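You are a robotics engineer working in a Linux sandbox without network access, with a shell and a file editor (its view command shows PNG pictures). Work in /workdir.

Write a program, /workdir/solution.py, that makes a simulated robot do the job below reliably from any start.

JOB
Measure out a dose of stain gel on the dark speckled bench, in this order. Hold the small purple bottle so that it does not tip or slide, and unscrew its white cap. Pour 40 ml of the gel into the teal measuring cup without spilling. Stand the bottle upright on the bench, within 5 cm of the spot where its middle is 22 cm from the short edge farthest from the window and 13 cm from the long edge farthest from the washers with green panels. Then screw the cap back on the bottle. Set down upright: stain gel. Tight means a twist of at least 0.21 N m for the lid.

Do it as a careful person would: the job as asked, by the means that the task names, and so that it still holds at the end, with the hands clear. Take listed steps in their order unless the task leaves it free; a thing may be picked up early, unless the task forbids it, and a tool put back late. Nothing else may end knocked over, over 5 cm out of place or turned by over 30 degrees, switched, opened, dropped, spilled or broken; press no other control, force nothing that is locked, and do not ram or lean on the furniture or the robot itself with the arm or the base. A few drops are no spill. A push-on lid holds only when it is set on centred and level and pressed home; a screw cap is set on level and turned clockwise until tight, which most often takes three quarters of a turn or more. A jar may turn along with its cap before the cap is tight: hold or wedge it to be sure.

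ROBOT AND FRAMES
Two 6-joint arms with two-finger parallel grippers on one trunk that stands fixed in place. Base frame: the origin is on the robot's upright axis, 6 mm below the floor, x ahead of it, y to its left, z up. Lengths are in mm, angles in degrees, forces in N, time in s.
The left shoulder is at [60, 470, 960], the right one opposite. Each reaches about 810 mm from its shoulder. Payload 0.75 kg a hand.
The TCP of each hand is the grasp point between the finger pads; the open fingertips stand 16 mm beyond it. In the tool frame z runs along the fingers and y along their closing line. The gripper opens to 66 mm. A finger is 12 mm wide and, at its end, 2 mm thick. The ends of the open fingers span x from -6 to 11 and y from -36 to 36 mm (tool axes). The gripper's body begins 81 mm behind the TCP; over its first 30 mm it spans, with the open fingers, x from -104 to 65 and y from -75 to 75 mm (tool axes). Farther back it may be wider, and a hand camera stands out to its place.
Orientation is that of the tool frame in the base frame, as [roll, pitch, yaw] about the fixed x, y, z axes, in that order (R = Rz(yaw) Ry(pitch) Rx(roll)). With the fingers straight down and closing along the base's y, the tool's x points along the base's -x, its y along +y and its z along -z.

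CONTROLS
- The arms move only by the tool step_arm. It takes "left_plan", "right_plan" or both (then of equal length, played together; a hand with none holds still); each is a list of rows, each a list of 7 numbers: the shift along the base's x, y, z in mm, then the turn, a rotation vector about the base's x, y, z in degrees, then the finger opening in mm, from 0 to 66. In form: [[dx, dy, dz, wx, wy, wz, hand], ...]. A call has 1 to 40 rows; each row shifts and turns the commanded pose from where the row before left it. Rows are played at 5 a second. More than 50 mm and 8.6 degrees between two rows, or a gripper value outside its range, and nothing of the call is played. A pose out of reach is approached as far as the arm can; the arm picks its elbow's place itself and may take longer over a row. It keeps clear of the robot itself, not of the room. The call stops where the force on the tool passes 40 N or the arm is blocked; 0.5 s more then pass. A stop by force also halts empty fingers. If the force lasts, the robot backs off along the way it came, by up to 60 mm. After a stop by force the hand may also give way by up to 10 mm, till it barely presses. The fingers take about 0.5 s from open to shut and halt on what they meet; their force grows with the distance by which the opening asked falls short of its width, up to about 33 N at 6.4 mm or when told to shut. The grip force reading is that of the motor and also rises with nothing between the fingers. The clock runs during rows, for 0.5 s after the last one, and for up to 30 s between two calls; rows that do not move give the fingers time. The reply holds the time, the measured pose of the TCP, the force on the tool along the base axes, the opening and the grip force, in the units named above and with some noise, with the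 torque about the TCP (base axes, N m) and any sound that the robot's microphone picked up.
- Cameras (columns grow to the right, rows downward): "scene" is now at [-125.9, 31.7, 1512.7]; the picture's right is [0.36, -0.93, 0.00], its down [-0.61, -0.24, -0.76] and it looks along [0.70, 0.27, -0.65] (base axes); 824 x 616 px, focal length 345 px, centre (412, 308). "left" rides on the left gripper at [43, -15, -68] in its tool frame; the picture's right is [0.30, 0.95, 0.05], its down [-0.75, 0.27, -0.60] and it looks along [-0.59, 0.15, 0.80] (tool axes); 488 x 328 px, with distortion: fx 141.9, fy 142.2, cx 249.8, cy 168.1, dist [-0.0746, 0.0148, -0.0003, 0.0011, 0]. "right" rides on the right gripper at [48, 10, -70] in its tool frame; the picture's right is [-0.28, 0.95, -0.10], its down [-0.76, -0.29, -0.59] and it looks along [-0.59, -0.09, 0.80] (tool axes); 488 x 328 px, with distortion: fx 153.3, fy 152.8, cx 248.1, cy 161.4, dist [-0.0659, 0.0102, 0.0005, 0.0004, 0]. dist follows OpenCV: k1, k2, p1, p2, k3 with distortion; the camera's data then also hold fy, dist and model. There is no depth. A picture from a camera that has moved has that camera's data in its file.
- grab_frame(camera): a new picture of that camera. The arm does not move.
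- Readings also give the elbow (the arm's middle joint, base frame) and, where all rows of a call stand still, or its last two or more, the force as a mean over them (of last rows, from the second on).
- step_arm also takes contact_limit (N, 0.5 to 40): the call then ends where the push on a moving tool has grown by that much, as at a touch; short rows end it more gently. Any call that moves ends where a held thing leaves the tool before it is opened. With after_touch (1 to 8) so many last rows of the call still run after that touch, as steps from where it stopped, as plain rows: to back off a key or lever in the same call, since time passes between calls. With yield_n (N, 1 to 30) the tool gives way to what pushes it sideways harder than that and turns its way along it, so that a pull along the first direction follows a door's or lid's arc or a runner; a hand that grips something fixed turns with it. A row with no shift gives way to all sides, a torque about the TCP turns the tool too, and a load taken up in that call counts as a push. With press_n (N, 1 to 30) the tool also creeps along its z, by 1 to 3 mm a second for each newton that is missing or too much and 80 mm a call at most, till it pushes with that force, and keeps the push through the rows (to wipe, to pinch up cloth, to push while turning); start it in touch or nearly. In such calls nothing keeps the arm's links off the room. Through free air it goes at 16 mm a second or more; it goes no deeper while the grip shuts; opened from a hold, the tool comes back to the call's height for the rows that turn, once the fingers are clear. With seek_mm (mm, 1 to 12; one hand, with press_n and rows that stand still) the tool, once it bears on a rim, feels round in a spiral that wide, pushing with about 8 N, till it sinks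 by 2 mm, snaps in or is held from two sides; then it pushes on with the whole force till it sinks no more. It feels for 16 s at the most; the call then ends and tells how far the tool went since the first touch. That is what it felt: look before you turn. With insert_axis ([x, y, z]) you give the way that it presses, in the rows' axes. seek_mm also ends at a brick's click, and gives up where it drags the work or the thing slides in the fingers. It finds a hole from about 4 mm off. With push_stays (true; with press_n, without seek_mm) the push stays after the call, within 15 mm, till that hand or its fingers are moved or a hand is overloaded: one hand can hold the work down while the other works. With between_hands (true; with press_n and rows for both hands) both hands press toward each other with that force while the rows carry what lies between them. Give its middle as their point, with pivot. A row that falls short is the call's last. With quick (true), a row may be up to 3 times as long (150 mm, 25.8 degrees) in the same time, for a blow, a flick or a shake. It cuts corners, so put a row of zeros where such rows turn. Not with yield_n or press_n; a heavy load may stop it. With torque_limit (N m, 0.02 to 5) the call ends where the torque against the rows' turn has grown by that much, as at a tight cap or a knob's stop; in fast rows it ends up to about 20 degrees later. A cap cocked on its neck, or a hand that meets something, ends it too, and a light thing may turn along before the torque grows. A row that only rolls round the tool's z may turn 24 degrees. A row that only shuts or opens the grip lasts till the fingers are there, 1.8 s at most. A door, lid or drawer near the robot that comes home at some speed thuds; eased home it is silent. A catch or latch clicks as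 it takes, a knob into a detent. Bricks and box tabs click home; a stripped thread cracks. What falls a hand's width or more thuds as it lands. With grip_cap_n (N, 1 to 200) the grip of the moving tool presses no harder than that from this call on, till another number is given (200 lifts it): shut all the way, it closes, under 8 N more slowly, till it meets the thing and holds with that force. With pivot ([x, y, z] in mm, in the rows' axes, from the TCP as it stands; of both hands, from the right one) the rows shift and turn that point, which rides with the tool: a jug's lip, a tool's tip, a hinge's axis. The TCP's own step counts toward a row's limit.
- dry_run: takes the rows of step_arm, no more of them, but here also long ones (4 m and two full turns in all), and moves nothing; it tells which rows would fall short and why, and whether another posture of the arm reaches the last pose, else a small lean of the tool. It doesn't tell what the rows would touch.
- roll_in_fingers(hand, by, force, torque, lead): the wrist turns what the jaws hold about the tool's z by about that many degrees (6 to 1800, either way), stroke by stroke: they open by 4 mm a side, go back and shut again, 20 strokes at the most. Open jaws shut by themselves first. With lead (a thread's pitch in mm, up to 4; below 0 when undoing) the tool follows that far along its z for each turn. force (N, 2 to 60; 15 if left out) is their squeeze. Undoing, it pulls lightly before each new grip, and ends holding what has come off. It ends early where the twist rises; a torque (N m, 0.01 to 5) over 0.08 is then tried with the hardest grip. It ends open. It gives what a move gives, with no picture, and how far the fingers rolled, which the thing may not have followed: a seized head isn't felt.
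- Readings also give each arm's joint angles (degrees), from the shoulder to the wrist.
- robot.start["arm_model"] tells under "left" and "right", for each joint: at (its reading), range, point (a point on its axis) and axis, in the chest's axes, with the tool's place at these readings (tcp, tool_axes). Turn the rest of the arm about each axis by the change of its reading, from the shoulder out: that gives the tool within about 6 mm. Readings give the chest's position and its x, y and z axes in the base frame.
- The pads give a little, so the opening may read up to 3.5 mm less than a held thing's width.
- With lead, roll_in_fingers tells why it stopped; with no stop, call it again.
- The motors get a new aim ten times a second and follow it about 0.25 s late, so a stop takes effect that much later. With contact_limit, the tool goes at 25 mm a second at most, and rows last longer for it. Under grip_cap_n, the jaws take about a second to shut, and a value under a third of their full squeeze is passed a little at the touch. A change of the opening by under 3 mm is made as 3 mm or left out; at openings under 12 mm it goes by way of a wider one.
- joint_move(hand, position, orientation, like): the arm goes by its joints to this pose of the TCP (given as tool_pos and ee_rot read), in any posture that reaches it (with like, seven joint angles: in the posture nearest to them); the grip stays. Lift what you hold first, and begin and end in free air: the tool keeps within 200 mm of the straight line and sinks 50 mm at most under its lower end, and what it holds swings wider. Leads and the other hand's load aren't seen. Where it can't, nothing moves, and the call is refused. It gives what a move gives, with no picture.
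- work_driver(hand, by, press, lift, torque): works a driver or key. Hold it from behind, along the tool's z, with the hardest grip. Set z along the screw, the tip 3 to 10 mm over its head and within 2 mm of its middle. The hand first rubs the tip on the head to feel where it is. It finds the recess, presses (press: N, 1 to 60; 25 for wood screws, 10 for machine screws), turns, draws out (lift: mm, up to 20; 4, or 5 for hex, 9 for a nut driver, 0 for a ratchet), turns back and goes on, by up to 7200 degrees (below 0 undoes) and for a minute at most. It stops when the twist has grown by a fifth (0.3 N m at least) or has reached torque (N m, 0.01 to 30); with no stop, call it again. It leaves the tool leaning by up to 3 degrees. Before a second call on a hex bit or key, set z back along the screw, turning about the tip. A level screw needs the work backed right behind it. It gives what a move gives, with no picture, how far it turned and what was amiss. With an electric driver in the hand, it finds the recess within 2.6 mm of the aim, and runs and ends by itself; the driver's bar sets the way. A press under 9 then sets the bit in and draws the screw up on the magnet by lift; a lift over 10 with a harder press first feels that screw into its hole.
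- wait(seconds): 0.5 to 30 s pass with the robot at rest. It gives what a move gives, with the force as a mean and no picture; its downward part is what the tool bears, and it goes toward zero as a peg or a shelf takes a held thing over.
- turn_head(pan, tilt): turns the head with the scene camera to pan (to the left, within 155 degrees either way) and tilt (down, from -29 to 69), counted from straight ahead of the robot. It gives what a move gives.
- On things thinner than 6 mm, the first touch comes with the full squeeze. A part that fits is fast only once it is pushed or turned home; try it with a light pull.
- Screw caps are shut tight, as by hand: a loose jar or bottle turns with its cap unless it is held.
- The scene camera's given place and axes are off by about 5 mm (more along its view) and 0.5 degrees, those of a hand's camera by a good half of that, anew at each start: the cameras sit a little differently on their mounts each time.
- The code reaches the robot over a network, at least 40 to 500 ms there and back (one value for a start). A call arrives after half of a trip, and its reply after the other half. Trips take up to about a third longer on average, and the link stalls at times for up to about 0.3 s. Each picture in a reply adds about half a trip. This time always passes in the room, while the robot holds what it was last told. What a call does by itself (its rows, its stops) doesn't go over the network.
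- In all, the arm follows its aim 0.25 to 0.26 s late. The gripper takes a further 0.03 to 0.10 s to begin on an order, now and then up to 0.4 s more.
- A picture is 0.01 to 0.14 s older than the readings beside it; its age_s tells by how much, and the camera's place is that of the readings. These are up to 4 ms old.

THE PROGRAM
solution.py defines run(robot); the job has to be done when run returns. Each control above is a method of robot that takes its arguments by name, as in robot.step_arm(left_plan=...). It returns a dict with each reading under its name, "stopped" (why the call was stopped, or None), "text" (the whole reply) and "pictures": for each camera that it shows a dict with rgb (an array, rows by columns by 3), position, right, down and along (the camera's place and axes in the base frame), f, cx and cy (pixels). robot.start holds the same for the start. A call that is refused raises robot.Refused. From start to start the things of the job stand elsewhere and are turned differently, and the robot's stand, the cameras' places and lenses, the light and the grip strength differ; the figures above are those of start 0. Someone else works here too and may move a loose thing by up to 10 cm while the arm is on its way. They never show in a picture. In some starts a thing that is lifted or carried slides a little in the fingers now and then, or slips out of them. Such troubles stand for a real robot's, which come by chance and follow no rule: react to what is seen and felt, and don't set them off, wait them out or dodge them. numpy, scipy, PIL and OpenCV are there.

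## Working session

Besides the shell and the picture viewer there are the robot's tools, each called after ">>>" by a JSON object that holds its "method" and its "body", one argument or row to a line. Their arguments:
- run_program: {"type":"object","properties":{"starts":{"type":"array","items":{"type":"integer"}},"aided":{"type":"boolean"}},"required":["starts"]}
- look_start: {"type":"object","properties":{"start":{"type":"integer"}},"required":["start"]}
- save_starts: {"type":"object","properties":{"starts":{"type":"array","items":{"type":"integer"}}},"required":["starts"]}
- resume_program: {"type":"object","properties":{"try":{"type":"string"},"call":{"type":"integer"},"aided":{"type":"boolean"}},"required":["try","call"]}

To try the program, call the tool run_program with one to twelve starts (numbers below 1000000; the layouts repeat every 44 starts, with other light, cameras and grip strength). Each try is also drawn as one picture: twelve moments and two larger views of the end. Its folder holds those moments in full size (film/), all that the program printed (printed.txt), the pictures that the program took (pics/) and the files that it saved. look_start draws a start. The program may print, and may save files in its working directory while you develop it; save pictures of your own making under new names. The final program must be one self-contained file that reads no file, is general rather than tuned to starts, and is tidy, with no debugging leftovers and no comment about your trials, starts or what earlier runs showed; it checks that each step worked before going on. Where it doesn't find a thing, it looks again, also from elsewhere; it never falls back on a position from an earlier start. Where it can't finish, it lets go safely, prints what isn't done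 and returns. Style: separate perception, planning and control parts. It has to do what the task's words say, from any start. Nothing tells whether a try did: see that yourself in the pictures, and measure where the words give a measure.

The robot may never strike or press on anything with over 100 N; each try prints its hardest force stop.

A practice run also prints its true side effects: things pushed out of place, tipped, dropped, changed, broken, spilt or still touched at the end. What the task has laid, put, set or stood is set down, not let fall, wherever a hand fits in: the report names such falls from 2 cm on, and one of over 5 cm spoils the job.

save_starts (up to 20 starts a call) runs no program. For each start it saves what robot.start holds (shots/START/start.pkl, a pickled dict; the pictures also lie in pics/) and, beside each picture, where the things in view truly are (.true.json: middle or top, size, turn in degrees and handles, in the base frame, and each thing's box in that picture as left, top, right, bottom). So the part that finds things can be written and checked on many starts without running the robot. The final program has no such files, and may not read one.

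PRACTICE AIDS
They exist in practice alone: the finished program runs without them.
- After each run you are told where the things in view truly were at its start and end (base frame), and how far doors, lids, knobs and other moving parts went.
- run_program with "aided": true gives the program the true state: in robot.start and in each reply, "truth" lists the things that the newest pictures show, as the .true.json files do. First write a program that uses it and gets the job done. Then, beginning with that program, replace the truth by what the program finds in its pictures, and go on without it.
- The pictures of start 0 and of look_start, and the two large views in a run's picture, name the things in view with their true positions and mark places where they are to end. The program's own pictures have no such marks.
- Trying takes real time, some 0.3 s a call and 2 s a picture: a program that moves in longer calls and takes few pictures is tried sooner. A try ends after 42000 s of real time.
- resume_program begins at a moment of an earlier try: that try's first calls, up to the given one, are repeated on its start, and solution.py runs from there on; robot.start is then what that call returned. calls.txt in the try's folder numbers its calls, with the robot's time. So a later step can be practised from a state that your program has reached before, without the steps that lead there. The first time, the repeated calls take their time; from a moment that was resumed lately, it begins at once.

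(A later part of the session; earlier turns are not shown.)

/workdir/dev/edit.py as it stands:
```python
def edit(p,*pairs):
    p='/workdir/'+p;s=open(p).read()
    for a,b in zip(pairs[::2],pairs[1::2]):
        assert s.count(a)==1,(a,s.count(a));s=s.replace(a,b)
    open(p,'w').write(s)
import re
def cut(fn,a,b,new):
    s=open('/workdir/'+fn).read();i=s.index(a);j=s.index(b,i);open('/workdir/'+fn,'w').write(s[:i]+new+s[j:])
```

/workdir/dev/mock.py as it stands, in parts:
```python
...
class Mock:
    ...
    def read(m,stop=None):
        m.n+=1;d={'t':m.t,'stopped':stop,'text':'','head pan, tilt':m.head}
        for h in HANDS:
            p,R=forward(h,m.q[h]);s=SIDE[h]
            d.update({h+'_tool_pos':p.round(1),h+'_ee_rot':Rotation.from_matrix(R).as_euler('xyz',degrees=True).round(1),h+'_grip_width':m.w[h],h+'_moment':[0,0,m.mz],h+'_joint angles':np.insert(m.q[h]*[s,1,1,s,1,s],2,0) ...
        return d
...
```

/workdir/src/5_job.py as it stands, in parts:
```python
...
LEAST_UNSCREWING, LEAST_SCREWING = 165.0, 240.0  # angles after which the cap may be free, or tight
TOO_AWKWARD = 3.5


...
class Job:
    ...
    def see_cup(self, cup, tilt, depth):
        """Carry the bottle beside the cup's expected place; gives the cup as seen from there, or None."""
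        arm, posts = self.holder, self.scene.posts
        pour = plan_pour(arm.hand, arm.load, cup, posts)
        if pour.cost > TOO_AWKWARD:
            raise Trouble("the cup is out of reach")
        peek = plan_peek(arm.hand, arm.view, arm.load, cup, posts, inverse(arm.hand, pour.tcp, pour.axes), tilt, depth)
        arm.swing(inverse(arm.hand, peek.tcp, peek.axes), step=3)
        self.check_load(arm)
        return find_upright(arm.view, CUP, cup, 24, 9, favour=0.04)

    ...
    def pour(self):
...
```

```bash
cd /workdir; cat dev/mk.sh; sed -n 1,200p dev/mock.py | head -220; cat dev/goal.py
```

```text
#!/bin/sh
# usage: mk.sh experiment.py...   -> solution.py with debugging
cd /workdir && cat src/[0-5]*.py "$@" dev/dbg.py > solution.py && python -c "import ast;ast.parse(open('solution.py').read())"
import os;os.environ['OMP_NUM_THREADS']=os.environ['OPENBLAS_NUM_THREADS']='1'
from lib import *
import lib,traceback,copy
from t_plan import world
cv2.setNumThreads(1)
class Refused(Exception): pass
class Mock:
    Refused=Refused
    def __init__(m,s):
        m.rng=r=np.random.default_rng(s);m.start=st=pickle.load(open(f'/workdir/shots/{s%44}/start.pkl','rb'))
        T,B,m.cup,m.room,m.corner=world(s%44);m.z=B[2];m.tub=(np.r_[T['pod tub']['centre'][:2],m.z] if 'pod tub' in T else m.corner+m.room@[335,400,0])
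        m.bot=(B,UP);m.mz=0;m.cap=None;m.ang=0.;m.fill=r.uniform(48,80);m.ml=m.spill=0;m.t=0;m.n=0;m.pics=0;m.head=list(st['head pan, tilt']);m.hit={};m.notes=[]
        m.q={h:read_joints(st,h) for h in HANDS};m.cq=dict(m.q);m.cmd={h:forward(h,m.q[h]) for h in HANDS};m.w={h:66. for h in HANDS};m.held={h:None for h in HANDS}
        m.off={h:r.normal(size=6)*[.7,.5,.5,2,1.2,3] for h in HANDS};m.V={c:View(c,st['pictures'][c],st) for c in ('scene',)+HANDS};m.err={c:r.normal(size=6)*([3,3,5,.3,.3,.3] if c=='scene' else [1.3,1.3,1.8,.2,.2,.2]) for c in m.V}
        m.rays={c:(v.rays(np.stack(np.meshgrid(np.arange(v.rgb.shape[1]),np.arange(v.rgb.shape[0])),-1).reshape(-1,2))@v.axes).astype(np.float32) for c,v in m.V.items()}
        m.tex=cv2.GaussianBlur(r.normal(size=(900,400)),(0,0),.9);m.tex=np.clip(45+110*m.tex,15,140);m.mover=r.random()<.3
    def true(m,h): return forward(h,m.q[h]+m.off[h])
    def read(m,stop=None):
        m.n+=1;d={'t':m.t,'stopped':stop,'text':'','head pan, tilt':m.head}
        for h in HANDS:
            p,R=forward(h,m.q[h]);s=SIDE[h]
            d.update({h+'_tool_pos':p.round(1),h+'_ee_rot':Rotation.from_matrix(R).as_euler('xyz',degrees=True).round(1),h+'_grip_width':m.w[h],h+'_moment':[0,0,m.mz],h+'_joint angles':np.insert(m.q[h]*[s,1,1,s,1,s],2,0)})
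        return d
    def wait(m,seconds): m.t+=seconds;return m.read()
    def turn_head(m,pan,tilt): m.head=[pan,tilt];m.t+=1.2;return m.read()
    def settle(m,h,cq):
        m.cq[h]=cq;c=cq+droop(cq)*1.15;m.q[h]=np.clip(m.q[h],c-1.15*PLAY,c+1.15*PLAY)
    def joint_move(m,hand,position,orientation,like):
        s=SIDE[hand];m.cmd[hand]=(np.array(position),Rotation.from_euler('xyz',orientation,degrees=True).as_matrix());m.t+=1.5
        m.settle(hand,inverse(hand,*m.cmd[hand],np.delete(like,2)*[s,1,1,s,1,s]));return m.read()
    def capat(m): return m.cap or (m.bot[0]+(109.5+min(m.ang,380)/120)*m.bot[1],m.bot[1])
    def raise_(m,h,dz):
        p,R=m.true(h);m.q[h]=inverse(h,p+dz*UP,R,m.q[h]+m.off[h])-m.off[h]
    def note(m,k,v):
        if v<m.hit.get(k,(0,))[0]: m.hit[k]=(round(v),m.n)
    def row(m,h,row,torque_limit):
        assert norm(np.array(row[:3]))<=50 and norm(np.array(row[3:6]))<=8.6
        m.t+=.2;p,R=m.cmd[h];m.cmd[h]=p,R=p+row[:3],turn(row[3:6])@R;cq=inverse(h,p,R,m.cq[h]);R0=m.true(h)[1]
        m.note('span'+h[0],601-norm(wrist_offset(h,p,R)));m.note('lim'+h[0],min(173-abs(cq[3]),173-abs(cq[5]),69-cq[1],cq[4]+104));m.note('jump'+h[0],40-np.abs(cq-m.cq[h]).max())
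        if cq[4]*m.cq[h][4]<0: m.note('flip'+h[0],-1)
        m.settle(h,cq);p,R=m.true(h);stop=None
        if row[6]>m.w[h]+1 or (m.held[h] is None and row[6]>5):
            if m.held[h] and m.held[h][0]=='bot':
                m.note('drop',m.z+2-m.bot[0][2]);m.bot=(flat(m.bot[0])+m.z*UP,UP)
            if m.held[h] and m.held[h][0]=='cap' and m.cap: m.note('capdrop',-1)
            m.held[h]=None;m.w[h]=row[6];m.mz=0
        elif m.held[h] is None:
            d=(flat(m.bot[0]-p))@R;z=p[2]-m.bot[0][2];m.w[h]=0
            if norm(d)<12 and z<135:
                m.note('offc'+h[0],5-norm(d));k='bot' if z<90 else 'cap';m.w[h]=41 if k=='bot' else 24
                if k=='bot': m.bot=(m.bot[0]-d[1]*R[:,1],UP)
                o=m.bot if k=='bot' else m.capat();m.held[h]=(k,((o[0]-p)@R)*[1,k=='bot',1],o[1]@R)
        elif m.held[h][0]=='bot':
            _,f,a=m.held[h];dz=m.z-(p+R@f)[2]
            if dz>0: m.raise_(h,dz);p,R=m.true(h)
            m.bot=(p+R@f,R@a);t=angle_between(m.bot[1],UP)
            if m.cap and t>40:
                out=outflow(m.fill,t)*.09;m.fill-=out
                if norm(flat(m.bot[0]+128*m.bot[1]-m.cup))<20: m.ml+=out
                else: m.spill+=out
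        else:
            _,f,a=m.held[h];c=p+R@f;lip=m.bot[0]+128*m.bot[1]
            if m.cap is None:
                m.ang=min(m.ang+turn_vector(R@R0.T)[2],381)
                if m.ang<0:
                    m.ang=0;m.mz=.35
                    if torque_limit: stop='torque'
                dz=m.capat()[0][2]-c[2]
                if m.ang<380 or dz>0: m.raise_(h,dz)
                elif dz<-1: m.cap=(c,R@a);m.inside=True
            else:
                if c[2]>lip[2]: m.inside=False
                elif not m.inside and norm(flat(c-lip))<23:
                    m.inside=norm(flat(c-lip))<1.8
                    if not m.inside: m.raise_(h,lip[2]-c[2]);c[2]=lip[2];m.note('missneck',-norm(flat(c-lip)))
                m.cap=None if m.inside and c[2]<lip[2]-15 else (c,R@a)
        p,R=m.true(h);S=hand_spheres(h,m.w[h]);o=OTHER[h];po,Ro=m.true(o);So=hand_spheres(o,m.w[o])
        if m.held[h] is None or m.held[h][0]=='cap':
            if m.bot[1][2]>.98 and p[2]>m.bot[0][2]: m.note('bottle'+h[0],clearance(S,p,R,np.vstack([posts_at(m.bot[0],22,80),posts_at(m.bot[0],11,128)]))+8)
        m.note('bench'+h[0],((p+S[:,:3]@R.T)[:,2]-S[:,3]).min()-m.z)
        if m.held[h] and m.held[h][0]=='bot': S=np.vstack([S,bottle_spheres(Load(*m.held[h][1:]))])
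        m.note('cup'+h[0],clearance(S,p,R,posts_at(m.cup,31,75))-3);m.note('tub'+h[0],clearance(S,p,R,posts_at(m.tub+np.outer([-26,26],m.room[:,0]),62,45)))
        m.note('hands',(norm((p+S[:,:3]@R.T)[:,None]-(po+So[:,:3]@Ro.T))-S[:,3:]-So[:,3]).min())
        if m.mover and norm(p-m.bot[0])<280:
            m.mover=False
            for _ in range(99):
                f=m.bot[0]+about_z(m.rng.uniform(0,360))@[m.rng.uniform(40,100),0,0];u=(f-m.corner)@m.room
                if u[:2].min()>35 and norm(f-m.cup)>85 and norm(f-m.tub)>130: m.bot=(f,UP);m.notes.append('moved');break
        return stop
    def step_arm(m,left_plan=None,right_plan=None,torque_limit=None,**k):
        h='left' if left_plan else 'right';stop=None;assert 0<len(left_plan or right_plan)<=40
        for row in left_plan or right_plan:
            stop=m.row(h,row,torque_limit)
            if stop: break
        m.t+=.8;return m.read(stop)
    def grab_frame(m,camera):
        v=copy.copy(m.V[camera]);m.t+=.3;m.pics+=1
        if camera=='scene':
            R=about_z(m.head[0])@about_y(m.head[1]);o=np.array([-205,0,1515.])+about_z(m.head[0])@[87,0,0];A=np.column_stack([-R[:,1],-R[:,2],R[:,0]]);v.mount=(o,A);to,tA=Survey.camera(v,m.err[camera])
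        else:
            c=v.carried(*forward(camera,m.q[camera]));o,A=c.origin,c.axes;v.joints=m.q[camera];to,tA=Survey.camera(v,np.r_[m.err[camera],m.off[camera]])
        d=dict(m.start['pictures'][camera],position=o,right=A[:,0],down=A[:,1],along=A[:,2],rgb=m.render(to,m.rays[camera]@tA.T.astype(np.float32),v.rgb.shape))
        r=m.read();r['pictures']={camera:d};return r
    def render(m,o,D,shape):
        Dr=D@m.room.astype(np.float32);orr=((o-m.corner)@m.room).astype(np.float32);Dr[Dr==0]=1e-6
        tt=(np.where(Dr>0,np.float32([2600,2200,1700]),np.float32([-2500,-2000,-880]))-orr)/Dr;ax=tt.argmin(1);t=tt.min(1);P=orr+t[:,None]*Dr
        g=(((P+5077)//400).astype(np.int32)@np.int32([1,2,3]))%4*22+50+ax*12;g[(ax==0)&(P[:,0]>0)&(P[:,2]>100)&(abs(P[:,1]-400)<900)]=235
        col=np.repeat(g[:,None],3,1).astype(np.float32)*np.float32([1,.92,.85])
        for z,lo,hi,c in ((0,[0,0],[1800,800],None),(45,((m.tub-m.corner)@m.room)[:2]-[85,59],((m.tub-m.corner)@m.room)[:2]+[85,59],[5,80,72])):
            tb=(z-orr[2])/Dr[:,2];P=orr[:2]+tb[:,None]*Dr[:,:2];k=np.nonzero((tb>0)&(tb<t)&(P[:,0]>lo[0])&(P[:,1]>lo[1])&(P[:,0]<hi[0])&(P[:,1]<hi[1]))[0];t[k]=tb[k]
            col[k]=c or m.tex[(P[k,0]/2).astype(int),(P[k,1]/2).astype(int)][:,None]*[1,.88,.85]
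        def near(c,r):
            e=c-o;L=norm(e);return np.nonzero(D@np.float32(e/L)>np.sqrt(max(1-(r/L)**2,0)))[0]
        def lathe(f,a,parts):
            k=near(f+a*parts[-1][1]/2,parts[-1][1]/2+25);d=D[k].astype(float);e=o-f;ez=e@a;dz=d@a;er=e-ez*a;dr=d-dz[:,None]*a
            for z0,z1,r0,r1,c in parts:
                if z0==z1: roots=[(z0-ez)/dz]
                else:
                    s=(r1-r0)/(z1-z0);b=r0+s*(ez-z0);A=(dr*dr).sum(1)-(s*dz)**2;B=dr@er-b*s*dz;disc=B*B-A*(er@er-b*b);sq=np.sqrt(np.where(disc>0,disc,np.nan));roots=[(-B-sq)/A,(-B+sq)/A]
                for x in roots:
                    z=ez+x*dz;ok=(x>0)&(x<t[k])&((norm(er+x[:,None]*dr)<r0) if z0==z1 else (z>z0)&(z<z1));t[k[ok]]=x[ok];col[k[ok]]=c
        pu=[75,22,70];lv=3+m.ml/2.04
        lathe(*m.bot,[(0,38,22,22,pu),(38,74,22,22,[150,140,110]),(74,80,22,20.1,pu),(80,100,20.1,10.1,pu),(100,128,10.1,10.1,pu)])
        lathe(*m.capat(),[(0,22,13.1,13.1,[200,195,180]),(22,22,13.1,0,[200,195,180]),(0,0,13.1,0,[70,60,50]),(-.01,-.01,10.7,0,[25,22,20])])
        lathe(m.cup,UP,[(lv,lv,24.8+lv/15,0,[7,19,30] if m.ml>1 else [18,73,70]),(2.5,75,25,29.8,[4,48,42]),(0,75,26.3,31.3,[4,52,46])])
        for h in HANDS:
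            p,R=m.true(h);w=m.w[h]/2
            S=[(0,s*(w+r),z,r) for s in(1,-1) for z,r in ((12,3),(5,4),(-4,5),(-15,7),(-30,10),(-50,14))]+([] if norm(p-o)<100 else [(0,0,-115,38),(0,0,-170,38),(-68,0,-105,35)])
            for *c,r in S:
                c=p+R@c;k=near(c,r);k=k[t[k]>norm(c-o)-r/2];t[k]=norm(c-o);col[k]=14
        im=cv2.GaussianBlur(col.reshape(shape),(0,0),.7);return np.clip(im+m.rng.standard_normal(shape,np.float32)*1.2,0,255).astype(np.uint8)
if __name__=='__main__':
    for s in map(int,sys.argv[1:]):
        m=Mock(s);t0=time.time();out=[];lib.print=lambda *a:out.append(' '.join(map(str,a)))
        try: run(m)
        except Exception as e: out.append(repr(e)+' @'+'>'.join(f'{f.name}:{f.lineno}' for f in traceback.extract_tb(e.__traceback__)[2:]))
        print(s,f"t{m.t:.0f} n{m.n} p{m.pics} ml{m.ml:.1f} sp{m.spill:.0f} goal{norm(m.bot[0]-m.corner-m.room@GOAL):.0f} ang{m.ang:.0f}",m.hit or '',*m.notes,*out,f'{time.time()-t0:.0f}s',flush=True)
import sys,numpy as np
for a in sys.argv[1:]:
    s,x,y,bx,by,yaw=map(float,a.split(','));c,n=np.cos(np.radians(yaw)),np.sin(np.radians(yaw))
    print(int(s),round(float(np.hypot(bx-680*c+270*n-x,by-680*n-270*c-y))),end=' | ')
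```

```bash
cd /workdir/dev; python - <<'E'
from edit import *
edit('src/5_job.py','TOO_AWKWARD = 3.5\n','TOO_AWKWARD, OUT_OF_REACH = 2.5, 3.5  # costs of a plan\n',
 'if pour.cost > TOO_AWKWARD:','if pour.cost > OUT_OF_REACH:')
E
cd /workdir; grep -n "TOO_AWKWARD\|OUT_OF_REACH" src/*.py; sh dev/mk.sh; cd dev; nproc; (timeout 550 python mock.py 42 & timeout 550 python mock.py 13 & timeout 550 python mock.py 41 & wait)
```

```text
src/5_job.py:12:TOO_AWKWARD, OUT_OF_REACH = 2.5, 3.5  # costs of a plan
src/5_job.py:168:            return 2 * pour.cost + min(hold.cost, TOO_AWKWARD)
src/5_job.py:230:            if self.hold.cost > TOO_AWKWARD:
src/5_job.py:543:        if pour.cost > OUT_OF_REACH:
src/5_job.py:643:        if plan.cost > TOO_AWKWARD or self.shape is SHUT_BOTTLE:
2
13 t534 n360 p77 ml40.6 sp0 goal33 ang0 {'missneck': (-4, 234), 'bottlel': (-1, 235), 'hands': (-6, 240)} The cup holds about 40 ml. 50s
41 t604 n364 p85 ml40.5 sp0 goal22 ang0 {'missneck': (-4, 294), 'bottlel': (-1, 295)} The cup holds about 40 ml. 55s
42 t489 n312 p85 ml40.3 sp0 goal23 ang0 {'missneck': (-3, 242), 'bottlel': (-1, 243)} moved The cup holds about 41 ml. 59s
```

```bash
cd /workdir; cat src/[0-5]*.py > solution.py; python -c "import solution"; awk 'length>120' solution.py | wc -l; grep -n -i "truth\|debug\|print(\|open(\|pickle\|imwrite\|trial\|start [0-9]" solution.py; python - <<'E'
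import ast,re,collections
src=open('/workdir/solution.py').read();t=ast.parse(src)
names=set()
for n in ast.walk(t):
    if isinstance(n,(ast.FunctionDef,ast.ClassDef)): names.add(n.name)
for n in t.body:
    if isinstance(n,ast.Assign):
        for x in ast.walk(n):
            if isinstance(x,ast.Name) and isinstance(x.ctx,ast.Store): names.add(x.id)
    if isinstance(n,(ast.Import,ast.ImportFrom)):
        for a in n.names: names.add(a.asname or a.name)
print([n for n in names if len(re.findall(r'\b'+re.escape(n)+r'\b',src))<2 and not n.startswith('__')])
E
cat src/0_geometry.py src/4_control.py; sed -n 336,352p src/5_job.py
```

```text
0
367:            trials = np.random.default_rng(0).normal(size=(2000, 5)) * prior * 0.8
368:            cells = np.clip(np.round(2 * (trials @ jacobian.T + reach)), 0, weights.shape[1] - 1)
371:            starts = np.vstack([starts, trials[np.argsort(-merit)[:6]]])
476:    trials = [foot + k * min(0.1 * norm(sight), 12.0) * unit(sight) for k in range(-2, 3)]
477:    fits = [fit_outline(view, shape, trial) for trial in trials]
495:def room_alignment(normals, noise, room, trials):
497:    turned = Rotation.from_rotvec(-trials, degrees=True).as_matrix() @ room
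500:    correction = turn(trials[np.argmax(votes.sum(1))])
675:        trials = np.random.default_rng(0).normal(size=(int(100 + 20 * doubt ** 3), 3)) * doubt
677:        correction, spread = room_alignment(normals @ view.axes.T, noise, self.room, trials)
1948:                    print(f"Not done: {task} ({trouble}).")
1950:    print(f"The cup holds about {job.dose.poured:.0f} ml.")
['run']
"""Measure out 40 ml of stain gel: unscrew the bottle, pour, stand it on its spot and screw it shut.

The head camera finds the window, the bench's corner, the bottle and the cup. The hand cameras show how
far the arms' readings are off, and guide every grasp. One hand holds the bottle from the side; the other
turns the cap in strokes and keeps it meanwhile. The gel is poured in portions, with a look into the cup
after each.
"""
import copy
import itertools
from collections import namedtuple

import cv2
import numpy as np
from scipy.ndimage import gaussian_filter1d
from scipy.spatial.transform import Rotation

# =============================================================================
# Geometry and kinematics (mm, degrees, base frame)
# =============================================================================

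UP = np.array([0.0, 0.0, 1.0])
HANDS = ("left", "right")
OTHER = {"left": "right", "right": "left"}
SIDE = {"left": -1.0, "right": 1.0}
SHOULDER = {"left": np.array([60.0, 470.0, 959.8]), "right": np.array([60.0, -470.0, 959.8])}
UPPER_ARM, FOREARM, HAND_LENGTH, ELBOW_CRANK = 305.8, 300.0, 199.7, 11.23
LONGEST_SPAN = 599.0  # from the shoulder to the wrist
BENCH_HEIGHT = 880.0  # only where the search for the true height begins


def norm(v):
    return np.linalg.norm(v, axis=-1)


def unit(v):
    return v / np.maximum(norm(v), 1e-12)[..., None]


def flat(v):
    return v * [1.0, 1.0, 0.0]


def wrap(angle):
    return (angle + 180.0) % 360.0 - 180.0


def bearing(v):
    return np.degrees(np.arctan2(v[..., 1], v[..., 0]))


def angle_between(a, b):
    return np.degrees(np.arccos(np.clip(unit(a) @ unit(b), -1.0, 1.0)))


def turn(vector):
    """Rotation matrix of a rotation vector."""
    return cv2.Rodrigues(np.radians(np.asarray(vector, float)))[0]


def turn_vector(matrix):
    """Rotation vector of a rotation matrix."""
    return Rotation.from_matrix(matrix).as_rotvec(degrees=True)


def about_y(angle):
    return turn([0.0, angle, 0.0])


def about_z(angle):
    return turn([0.0, 0.0, angle])


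def turn_onto(a, b):
    """Smallest rotation that takes direction a to direction b."""
    return turn(unit(np.cross(a, b)) * angle_between(a, b))


def side_grip(heading, pitch, roll=0.0):
    """Tool axes with the fingers along a heading and pitched below the horizontal."""
    return about_z(heading) @ about_y(90.0 + pitch) @ about_z(roll)


def forward(hand, q):
    """TCP and tool axes at six joint angles."""
    axes = about_z(q[0])
    elbow = SHOULDER[hand] + UPPER_ARM * (axes @ about_y(q[1] + ELBOW_CRANK))[:, 2]
    axes = axes @ about_y(q[1] + q[2])
    wrist = elbow + FOREARM * axes[:, 2]
    axes = axes @ about_z(q[3]) @ about_y(q[4]) @ about_z(q[5])
    return wrist + HAND_LENGTH * axes[:, 2], axes


def wrist_offset(hand, tcp, axes):
    return tcp - HAND_LENGTH * axes[:, 2] - SHOULDER[hand]


def within_reach(hand, tcp, axes):
    """The pose, drawn toward the shoulder if the arm can't stretch that far."""
    wrist = wrist_offset(hand, tcp, axes)
    return tcp - unit(wrist) * max(norm(wrist) - LONGEST_SPAN, 0.0), axes


def inverse(hand, tcp, axes, near=None):
    """Joint angles for a tool pose: with the wrist bent up, or else closest to `near`."""
    wrist = wrist_offset(hand, tcp, axes)
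    span = min(norm(wrist), UPPER_ARM + FOREARM - 0.01)
    slope = angle_between(wrist, UP)
    excess = UPPER_ARM ** 2 - FOREARM ** 2
    upper = slope - np.degrees(np.arccos((span ** 2 + excess) / (2 * UPPER_ARM * span)))
    lower = slope + np.degrees(np.arccos((span ** 2 - excess) / (2 * FOREARM * span)))
    arm = [bearing(wrist), upper - ELBOW_CRANK, lower - upper + ELBOW_CRANK]
    rest = (about_z(arm[0]) @ about_y(lower)).T @ axes
    twist, bend = bearing(rest[:, 2]), angle_between(rest[:, 2], UP)
    roll = np.degrees(np.arctan2(rest[2, 1], -rest[2, 0]))
    bent_up = np.array(arm + [wrap(twist + 180.0), -bend, wrap(roll + 180.0)])
    if near is None:
        return bent_up
    return min(bent_up, np.array(arm + [twist, bend, roll]), key=lambda q: np.abs(q - near).sum())


def read_pose(reading, hand):
    axes = Rotation.from_euler("xyz", reading[hand + "_ee_rot"], degrees=True).as_matrix()
    return np.array(reading[hand + "_tool_pos"], float), axes


def read_joints(reading, hand):
    """Motor angles, refined by the tool's pose, which is reported more finely."""
    mirror = np.array([SIDE[hand], 1, 1, SIDE[hand], 1, SIDE[hand]])
    coarse = np.delete(reading[hand + "_joint angles"], 2) * mirror
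    return inverse(hand, *read_pose(reading, hand), coarse)


# =============================================================================
# Control
# =============================================================================

PLAY = np.array([0.12, 1.0, 0.35, 0.3, 0.3, 0.2])  # how far friction keeps each joint behind its aim
MOST_TRIM = np.array([1.0, 1.8, 1.8, 3.0, 3.0, 3.0])  # bounds the push on whatever is in the way
PARKED = np.array([0.0, -25.0, 130.0, 0.0, -20.0, 0.0])


def droop(motors):
    """How far the arm's weight bends its joints."""
    return np.array([0.0, 1.4 / 600, 0.0, 0.0, 0.0, 0.0]) * norm(flat(forward("left", motors)[0] - SHOULDER["left"]))


class Trouble(Exception):
    """A step of the job can't be finished."""


class LostHold(Trouble):
    """A hand has lost its hold on the bottle or the cap, so that the step has to be taken up anew."""


class Rig:
    """The robot with its latest reading, its two arms and its calibration."""

    def __init__(self, robot):
        self.robot, self.survey = robot, Survey()
        self.reading = robot.wait(seconds=0.5)
        self.arms = {hand: Arm(self, hand) for hand in HANDS}

    def call(self, control, **arguments):
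        self.reading = getattr(self.robot, control)(**arguments)

    def look(self, camera):
        picture = self.robot.grab_frame(camera=camera)["pictures"][camera]
        return self.survey.correct(View(camera, picture, self.reading))

    def gaze(self, pan, tilt=38.0):
        self.call("turn_head", pan=float(np.clip(pan, -150, 150)), tilt=tilt)
        return self.look("scene")


class Arm:
    """One arm, moved in calibrated poses and aimed ahead by the play of its joints."""

    def __init__(self, rig, hand):
        self.rig, self.hand = rig, hand
        self.opening, self.load, self.view = OPEN, None, None
        self.count_from(self.motors)

    @property
    def motors(self):
        return read_joints(self.rig.reading, self.hand)

    @property
    def offsets(self):
        return self.rig.survey.offsets(self.hand)

    @property
    def pose(self):
        return forward(self.hand, self.motors + self.offsets)

    @property
    def aimed_pose(self):
        return forward(self.hand, self.aim + self.offsets)

    @property
    def heading(self):
        return bearing(self.pose[1][:, 2])

    @property
    def pitch(self):
        return angle_between(self.pose[1][:, 2], UP) - 90.0

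    @property
    def parked(self):
        return np.abs(self.motors - PARKED).max() < 15

    @property
    def width(self):
        return self.rig.reading[self.hand + "_grip_width"]

    @property
    def twist(self):
        return self.rig.reading[self.hand + "_moment"][2]

    @property
    def carried(self):
        """Foot and axis of the held thing."""
        tcp, axes = self.pose
        return tcp + axes @ self.load.foot, axes @ self.load.axis

    def as_load(self, sighting):
        """A sighted thing in the tool frame; the fingers keep it square to their closing line."""
        tcp, axes = self.pose
        return Load((sighting.foot - tcp) @ axes, unit(sighting.axis @ axes * [1, 0, 1]))

    def look(self):
        self.view = self.rig.look(self.hand)
        return self.view

    def count_from(self, command):
        self.command, self.aim = command, command + droop(command)
        self.lead, self.trim = np.zeros((2, 6))

    def take_stock(self):
        """Count further moves from where the arm has got to."""
        self.aim = self.motors
        lag = self.command + droop(self.aim) - self.trim - self.aim
        self.lead = np.clip(lag, -PLAY, PLAY)
        self.trim = np.clip(self.trim + lag - self.lead, -MOST_TRIM, MOST_TRIM)

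    def rows_to(self, motors):
        self.aim, self.lead = motors, np.clip(self.lead + 8 * (motors - self.aim), -PLAY, PLAY)
        command = motors + self.lead + self.trim - droop(motors)
        command = np.clip(command, [-170, -90, ELBOW_CRANK + 12, -172, -110, -172], 172)
        (tcp, axes), (next_tcp, next_axes) = forward(self.hand, self.command), forward(self.hand, command)
        shift, spin = next_tcp - tcp, turn_vector(next_axes @ axes.T)
        count = int(max(norm(shift) / 48.0, norm(spin) / 8.4, np.abs(command - self.command).max() / 14.0)) + 1
        self.command = command
        return [np.hstack([shift / count, spin / count, self.opening]).tolist()] * count

    def play(self, path, **options):
        """Pass through these motor angles; tells whether the arm got through without a stop."""
        rows = [row for motors in path for row in self.rows_to(motors)]
        for first in range(0, len(rows), 40):
            self.rig.call("step_arm", **{self.hand + "_plan": rows[first:first + 40]}, **options)
            if self.rig.reading["stopped"]:
                self.count_from(self.motors)
                return False
        return True

    def follow(self, poses, **options):
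        path = [self.aim]
        for pose in poses:
            path.append(inverse(self.hand, *within_reach(self.hand, *pose), path[-1] + self.offsets) - self.offsets)
        return self.play(path[1:], **options)

    def line(self, tcp, axes, stride=18.0, swing=5.0):
        """Move straight on from the last aim."""
        start, start_axes = self.aimed_pose
        spin = turn_vector(axes @ start_axes.T)
        count = int(max(norm(tcp - start) / stride, norm(spin) / swing)) + 1
        shares = np.arange(1, count + 1) / count
        return self.follow([(start + s * (tcp - start), turn(s * spin) @ start_axes) for s in shares])

    def shift(self, step, stride=5.0):
        tcp, axes = self.aimed_pose
        return self.line(tcp + step, axes, stride)

    def go(self, tcp, axes, within=2.0, stride=18.0):
        """Move through free air until the readings agree with the pose."""
        for _ in range(5):
            self.take_stock()
            if not self.line(tcp, axes, stride) or norm(self.pose[0] - tcp) < within:
                break

    def swing(self, joints, step=6.0):
        """Move all joints evenly to these angles."""
        self.take_stock()
        for count in itertools.count(2):
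            path = np.linspace(self.aim, joints - self.offsets, count)
            poses = [forward(self.hand, q) for q in path]
            if np.abs(path[1] - path[0]).max() < 2 * step and all(
                    norm(b[0] - a[0]) < 6 * step and norm(turn_vector(b[1] @ a[1].T)) < step
                    for a, b in zip(poses, poses[1:])):
                return self.play(path[1:])

    def jump(self, motors):
        """Change the wrist's posture, which rows can't do."""
        tcp, axes = forward(self.hand, motors)
        side = SIDE[self.hand]
        self.rig.call("joint_move", hand=self.hand, position=tcp.tolist(),
                      orientation=Rotation.from_matrix(axes).as_euler("xyz", degrees=True).tolist(),
                      like=np.insert(motors * [side, 1, 1, side, 1, side], 2, 0.0).tolist())
        self.count_from(motors)

    def unfold(self):
        """Go from the fingers pointing down to the parked pose, in which the wrist is bent up."""
        self.swing(PARKED + [0, 0, -5, 0, 32, 0])
        self.jump(PARKED)

    def park(self):
        self.swing(PARKED)

    def relax(self):
        """Stop pushing on whatever the hand or its load touches."""
        self.aim, self.lead = self.motors, np.zeros(6)
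        self.play([self.aim])

    def grip(self, opening, **options):
        self.opening = opening
        self.play([self.aim] * 2, **options)

    def release(self, opening):
        self.relax()
        self.grip(opening)
        self.load = None
        raise Trouble("the bottle couldn't be taken")

    def present_bottle(self):
        """Lift the held bottle between the arms, where the turner gets at it easily."""
        self.hold = plan_hold_aloft(self.holder.hand, self.scene.survey.height + 60, self.scene.posts)
        self.carry_bottle(self.holder, self.hold, 0)

    # ---- the cap ----

    def see_held_bottle(self):
        """Note how far from the holder's reckoning the turner's camera shows the bottle's top."""
        view, (foot, axis) = self.turner.look(), self.holder.carried
        seen = track(view, SHUT_BOTTLE, foot + self.skew, axis, CAP_GRIP)
        wider = find_upright(view, SHUT_BOTTLE, foot + self.skew, 36, 12)
        if wider is not None and wider.score > seen.score + 0.03:
            seen = wider
        if seen.score < LEAST_SCORE["close"]:
```

```bash
cd /workdir; grep -n -w "guess\|guesses" src/*.py | head; sed -n 470,480p solution.py; sed -n 360,373p solution.py; sed -n 495,503p solution.py;  sed -n 672,680p solution.py
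```

```text
src/1_perception.py:287:        guess = foot + skew + depth * unit(flat(rim - cap_view.origin))
src/1_perception.py:288:        far_neck = fit_outline(cap_view, OPEN_BOTTLE, guess, axis, slack=4, lean=1, pivot=LIP)
src/1_perception.py:289:        guess = own_neck.foot + LIP * own_neck.axis + way(far_neck, own_cap)
src/1_perception.py:290:        far_cap = fit_outline(bottle_view, CAP, guess, cap_axis, slack=4, lean=0.6, pivot=0)
src/2_survey.py:8:        self.state, self.guess, self.doubt = np.zeros((3, 0))
src/2_survey.py:15:    def declare(self, name, guess, doubt):
src/2_survey.py:16:        self.slots[name] = len(self.state) + np.arange(len(guess))
src/2_survey.py:17:        self.state, self.guess = np.append(self.state, guess), np.append(self.guess, guess)
src/2_survey.py:95:                pull = (self.guess - self.state) / self.doubt ** 2 - np.einsum("c,cki,ck->i", trust, slopes, misses)
    """
    step = max(3.0, min(span / 12, 6.0))
    foot, merit = best_place(view, shape, lattice(around, [span, span, rise], step))
    if merit < 0.2:
        return None
    sight = foot + 0.7 * shape[-1].profile[-1, 0] * UP - view.origin
    trials = [foot + k * min(0.1 * norm(sight), 12.0) * unit(sight) for k in range(-2, 3)]
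    fits = [fit_outline(view, shape, trial) for trial in trials]
    sighting = max(fits, key=lambda fit: fit.score)
    if norm(foot - around) < 30:
        expected = fit_outline(view, shape, around, slack=3)
    for stage, (reach, widths) in enumerate(stages):
        found = [edge_candidates(view, part, *line, reach) for part, line in zip(shape, outlines(state))]
        pixels, across, offsets, weights = (np.concatenate(column) for column in zip(*found))
        moved = [view.project(np.vstack([line[0] for line in outlines(state + 0.1 * d)])) for d in np.eye(5)]
        jacobian = np.stack([((m - pixels) * across).sum(1) / 0.1 for m in moved], 1)
        starts = np.zeros((1, 5))
        if stage == 0:
            trials = np.random.default_rng(0).normal(size=(2000, 5)) * prior * 0.8
            cells = np.clip(np.round(2 * (trials @ jacobian.T + reach)), 0, weights.shape[1] - 1)
            table = gaussian_filter1d(weights, 4, axis=1, mode="constant")
            merit = table[np.arange(len(pixels)), cells.astype(int)].sum(1)
            starts = np.vstack([starts, trials[np.argsort(-merit)[:6]]])
        total, step, information = max((descend(s, widths) for s in starts), key=lambda fit: fit[0])
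        state = state + step
def room_alignment(normals, noise, room, trials):
    """The turn that lines up edges' planes of sight with the room's axes, and its covariance."""
    turned = Rotation.from_rotvec(-trials, degrees=True).as_matrix() @ room
    misses = np.abs(np.einsum("ni,tik->tnk", normals, turned)).min(2)
    votes = np.exp(-0.5 * (misses / np.hypot(noise, 0.008)) ** 2) / np.sqrt(noise)
    correction = turn(trials[np.argmax(votes.sum(1))])
    for _ in range(20):
        planes = normals @ correction.T
        directions = room.T[np.abs(planes @ room).argmin(1)]

    def note_lines(self, view, doubt):
        """Use the room's straight edges in a view whose axes are known to about `doubt` degrees."""
        trials = np.random.default_rng(0).normal(size=(int(100 + 20 * doubt ** 3), 3)) * doubt
        normals, noise = self.correct(view).lines()
        correction, spread = room_alignment(normals @ view.axes.T, noise, self.room, trials)
        seen = self.room.T @ correction @ view.axes

        def miss(x):
```

```bash
cd /workdir; grep -c -w "samples\|sample" src/*.py; sed -i 's/\btrials\b/guesses/g; s/\btrial\b/guess/g' src/1_perception.py src/2_survey.py; cat src/[0-5]*.py > solution.py; python -c "import solution"; awk 'length>120' solution.py | wc -l; grep -n -w "guesses" solution.py | wc -l; cp solution.py dev/solution_v48.py; md5sum solution.py
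```

```text
src/0_geometry.py:0
src/1_perception.py:15
src/2_survey.py:0
src/3_planning.py:0
src/4_control.py:0
src/5_job.py:0
0
10
b7037794f5e19fa4cb3d11bb32038b46  solution.py
```

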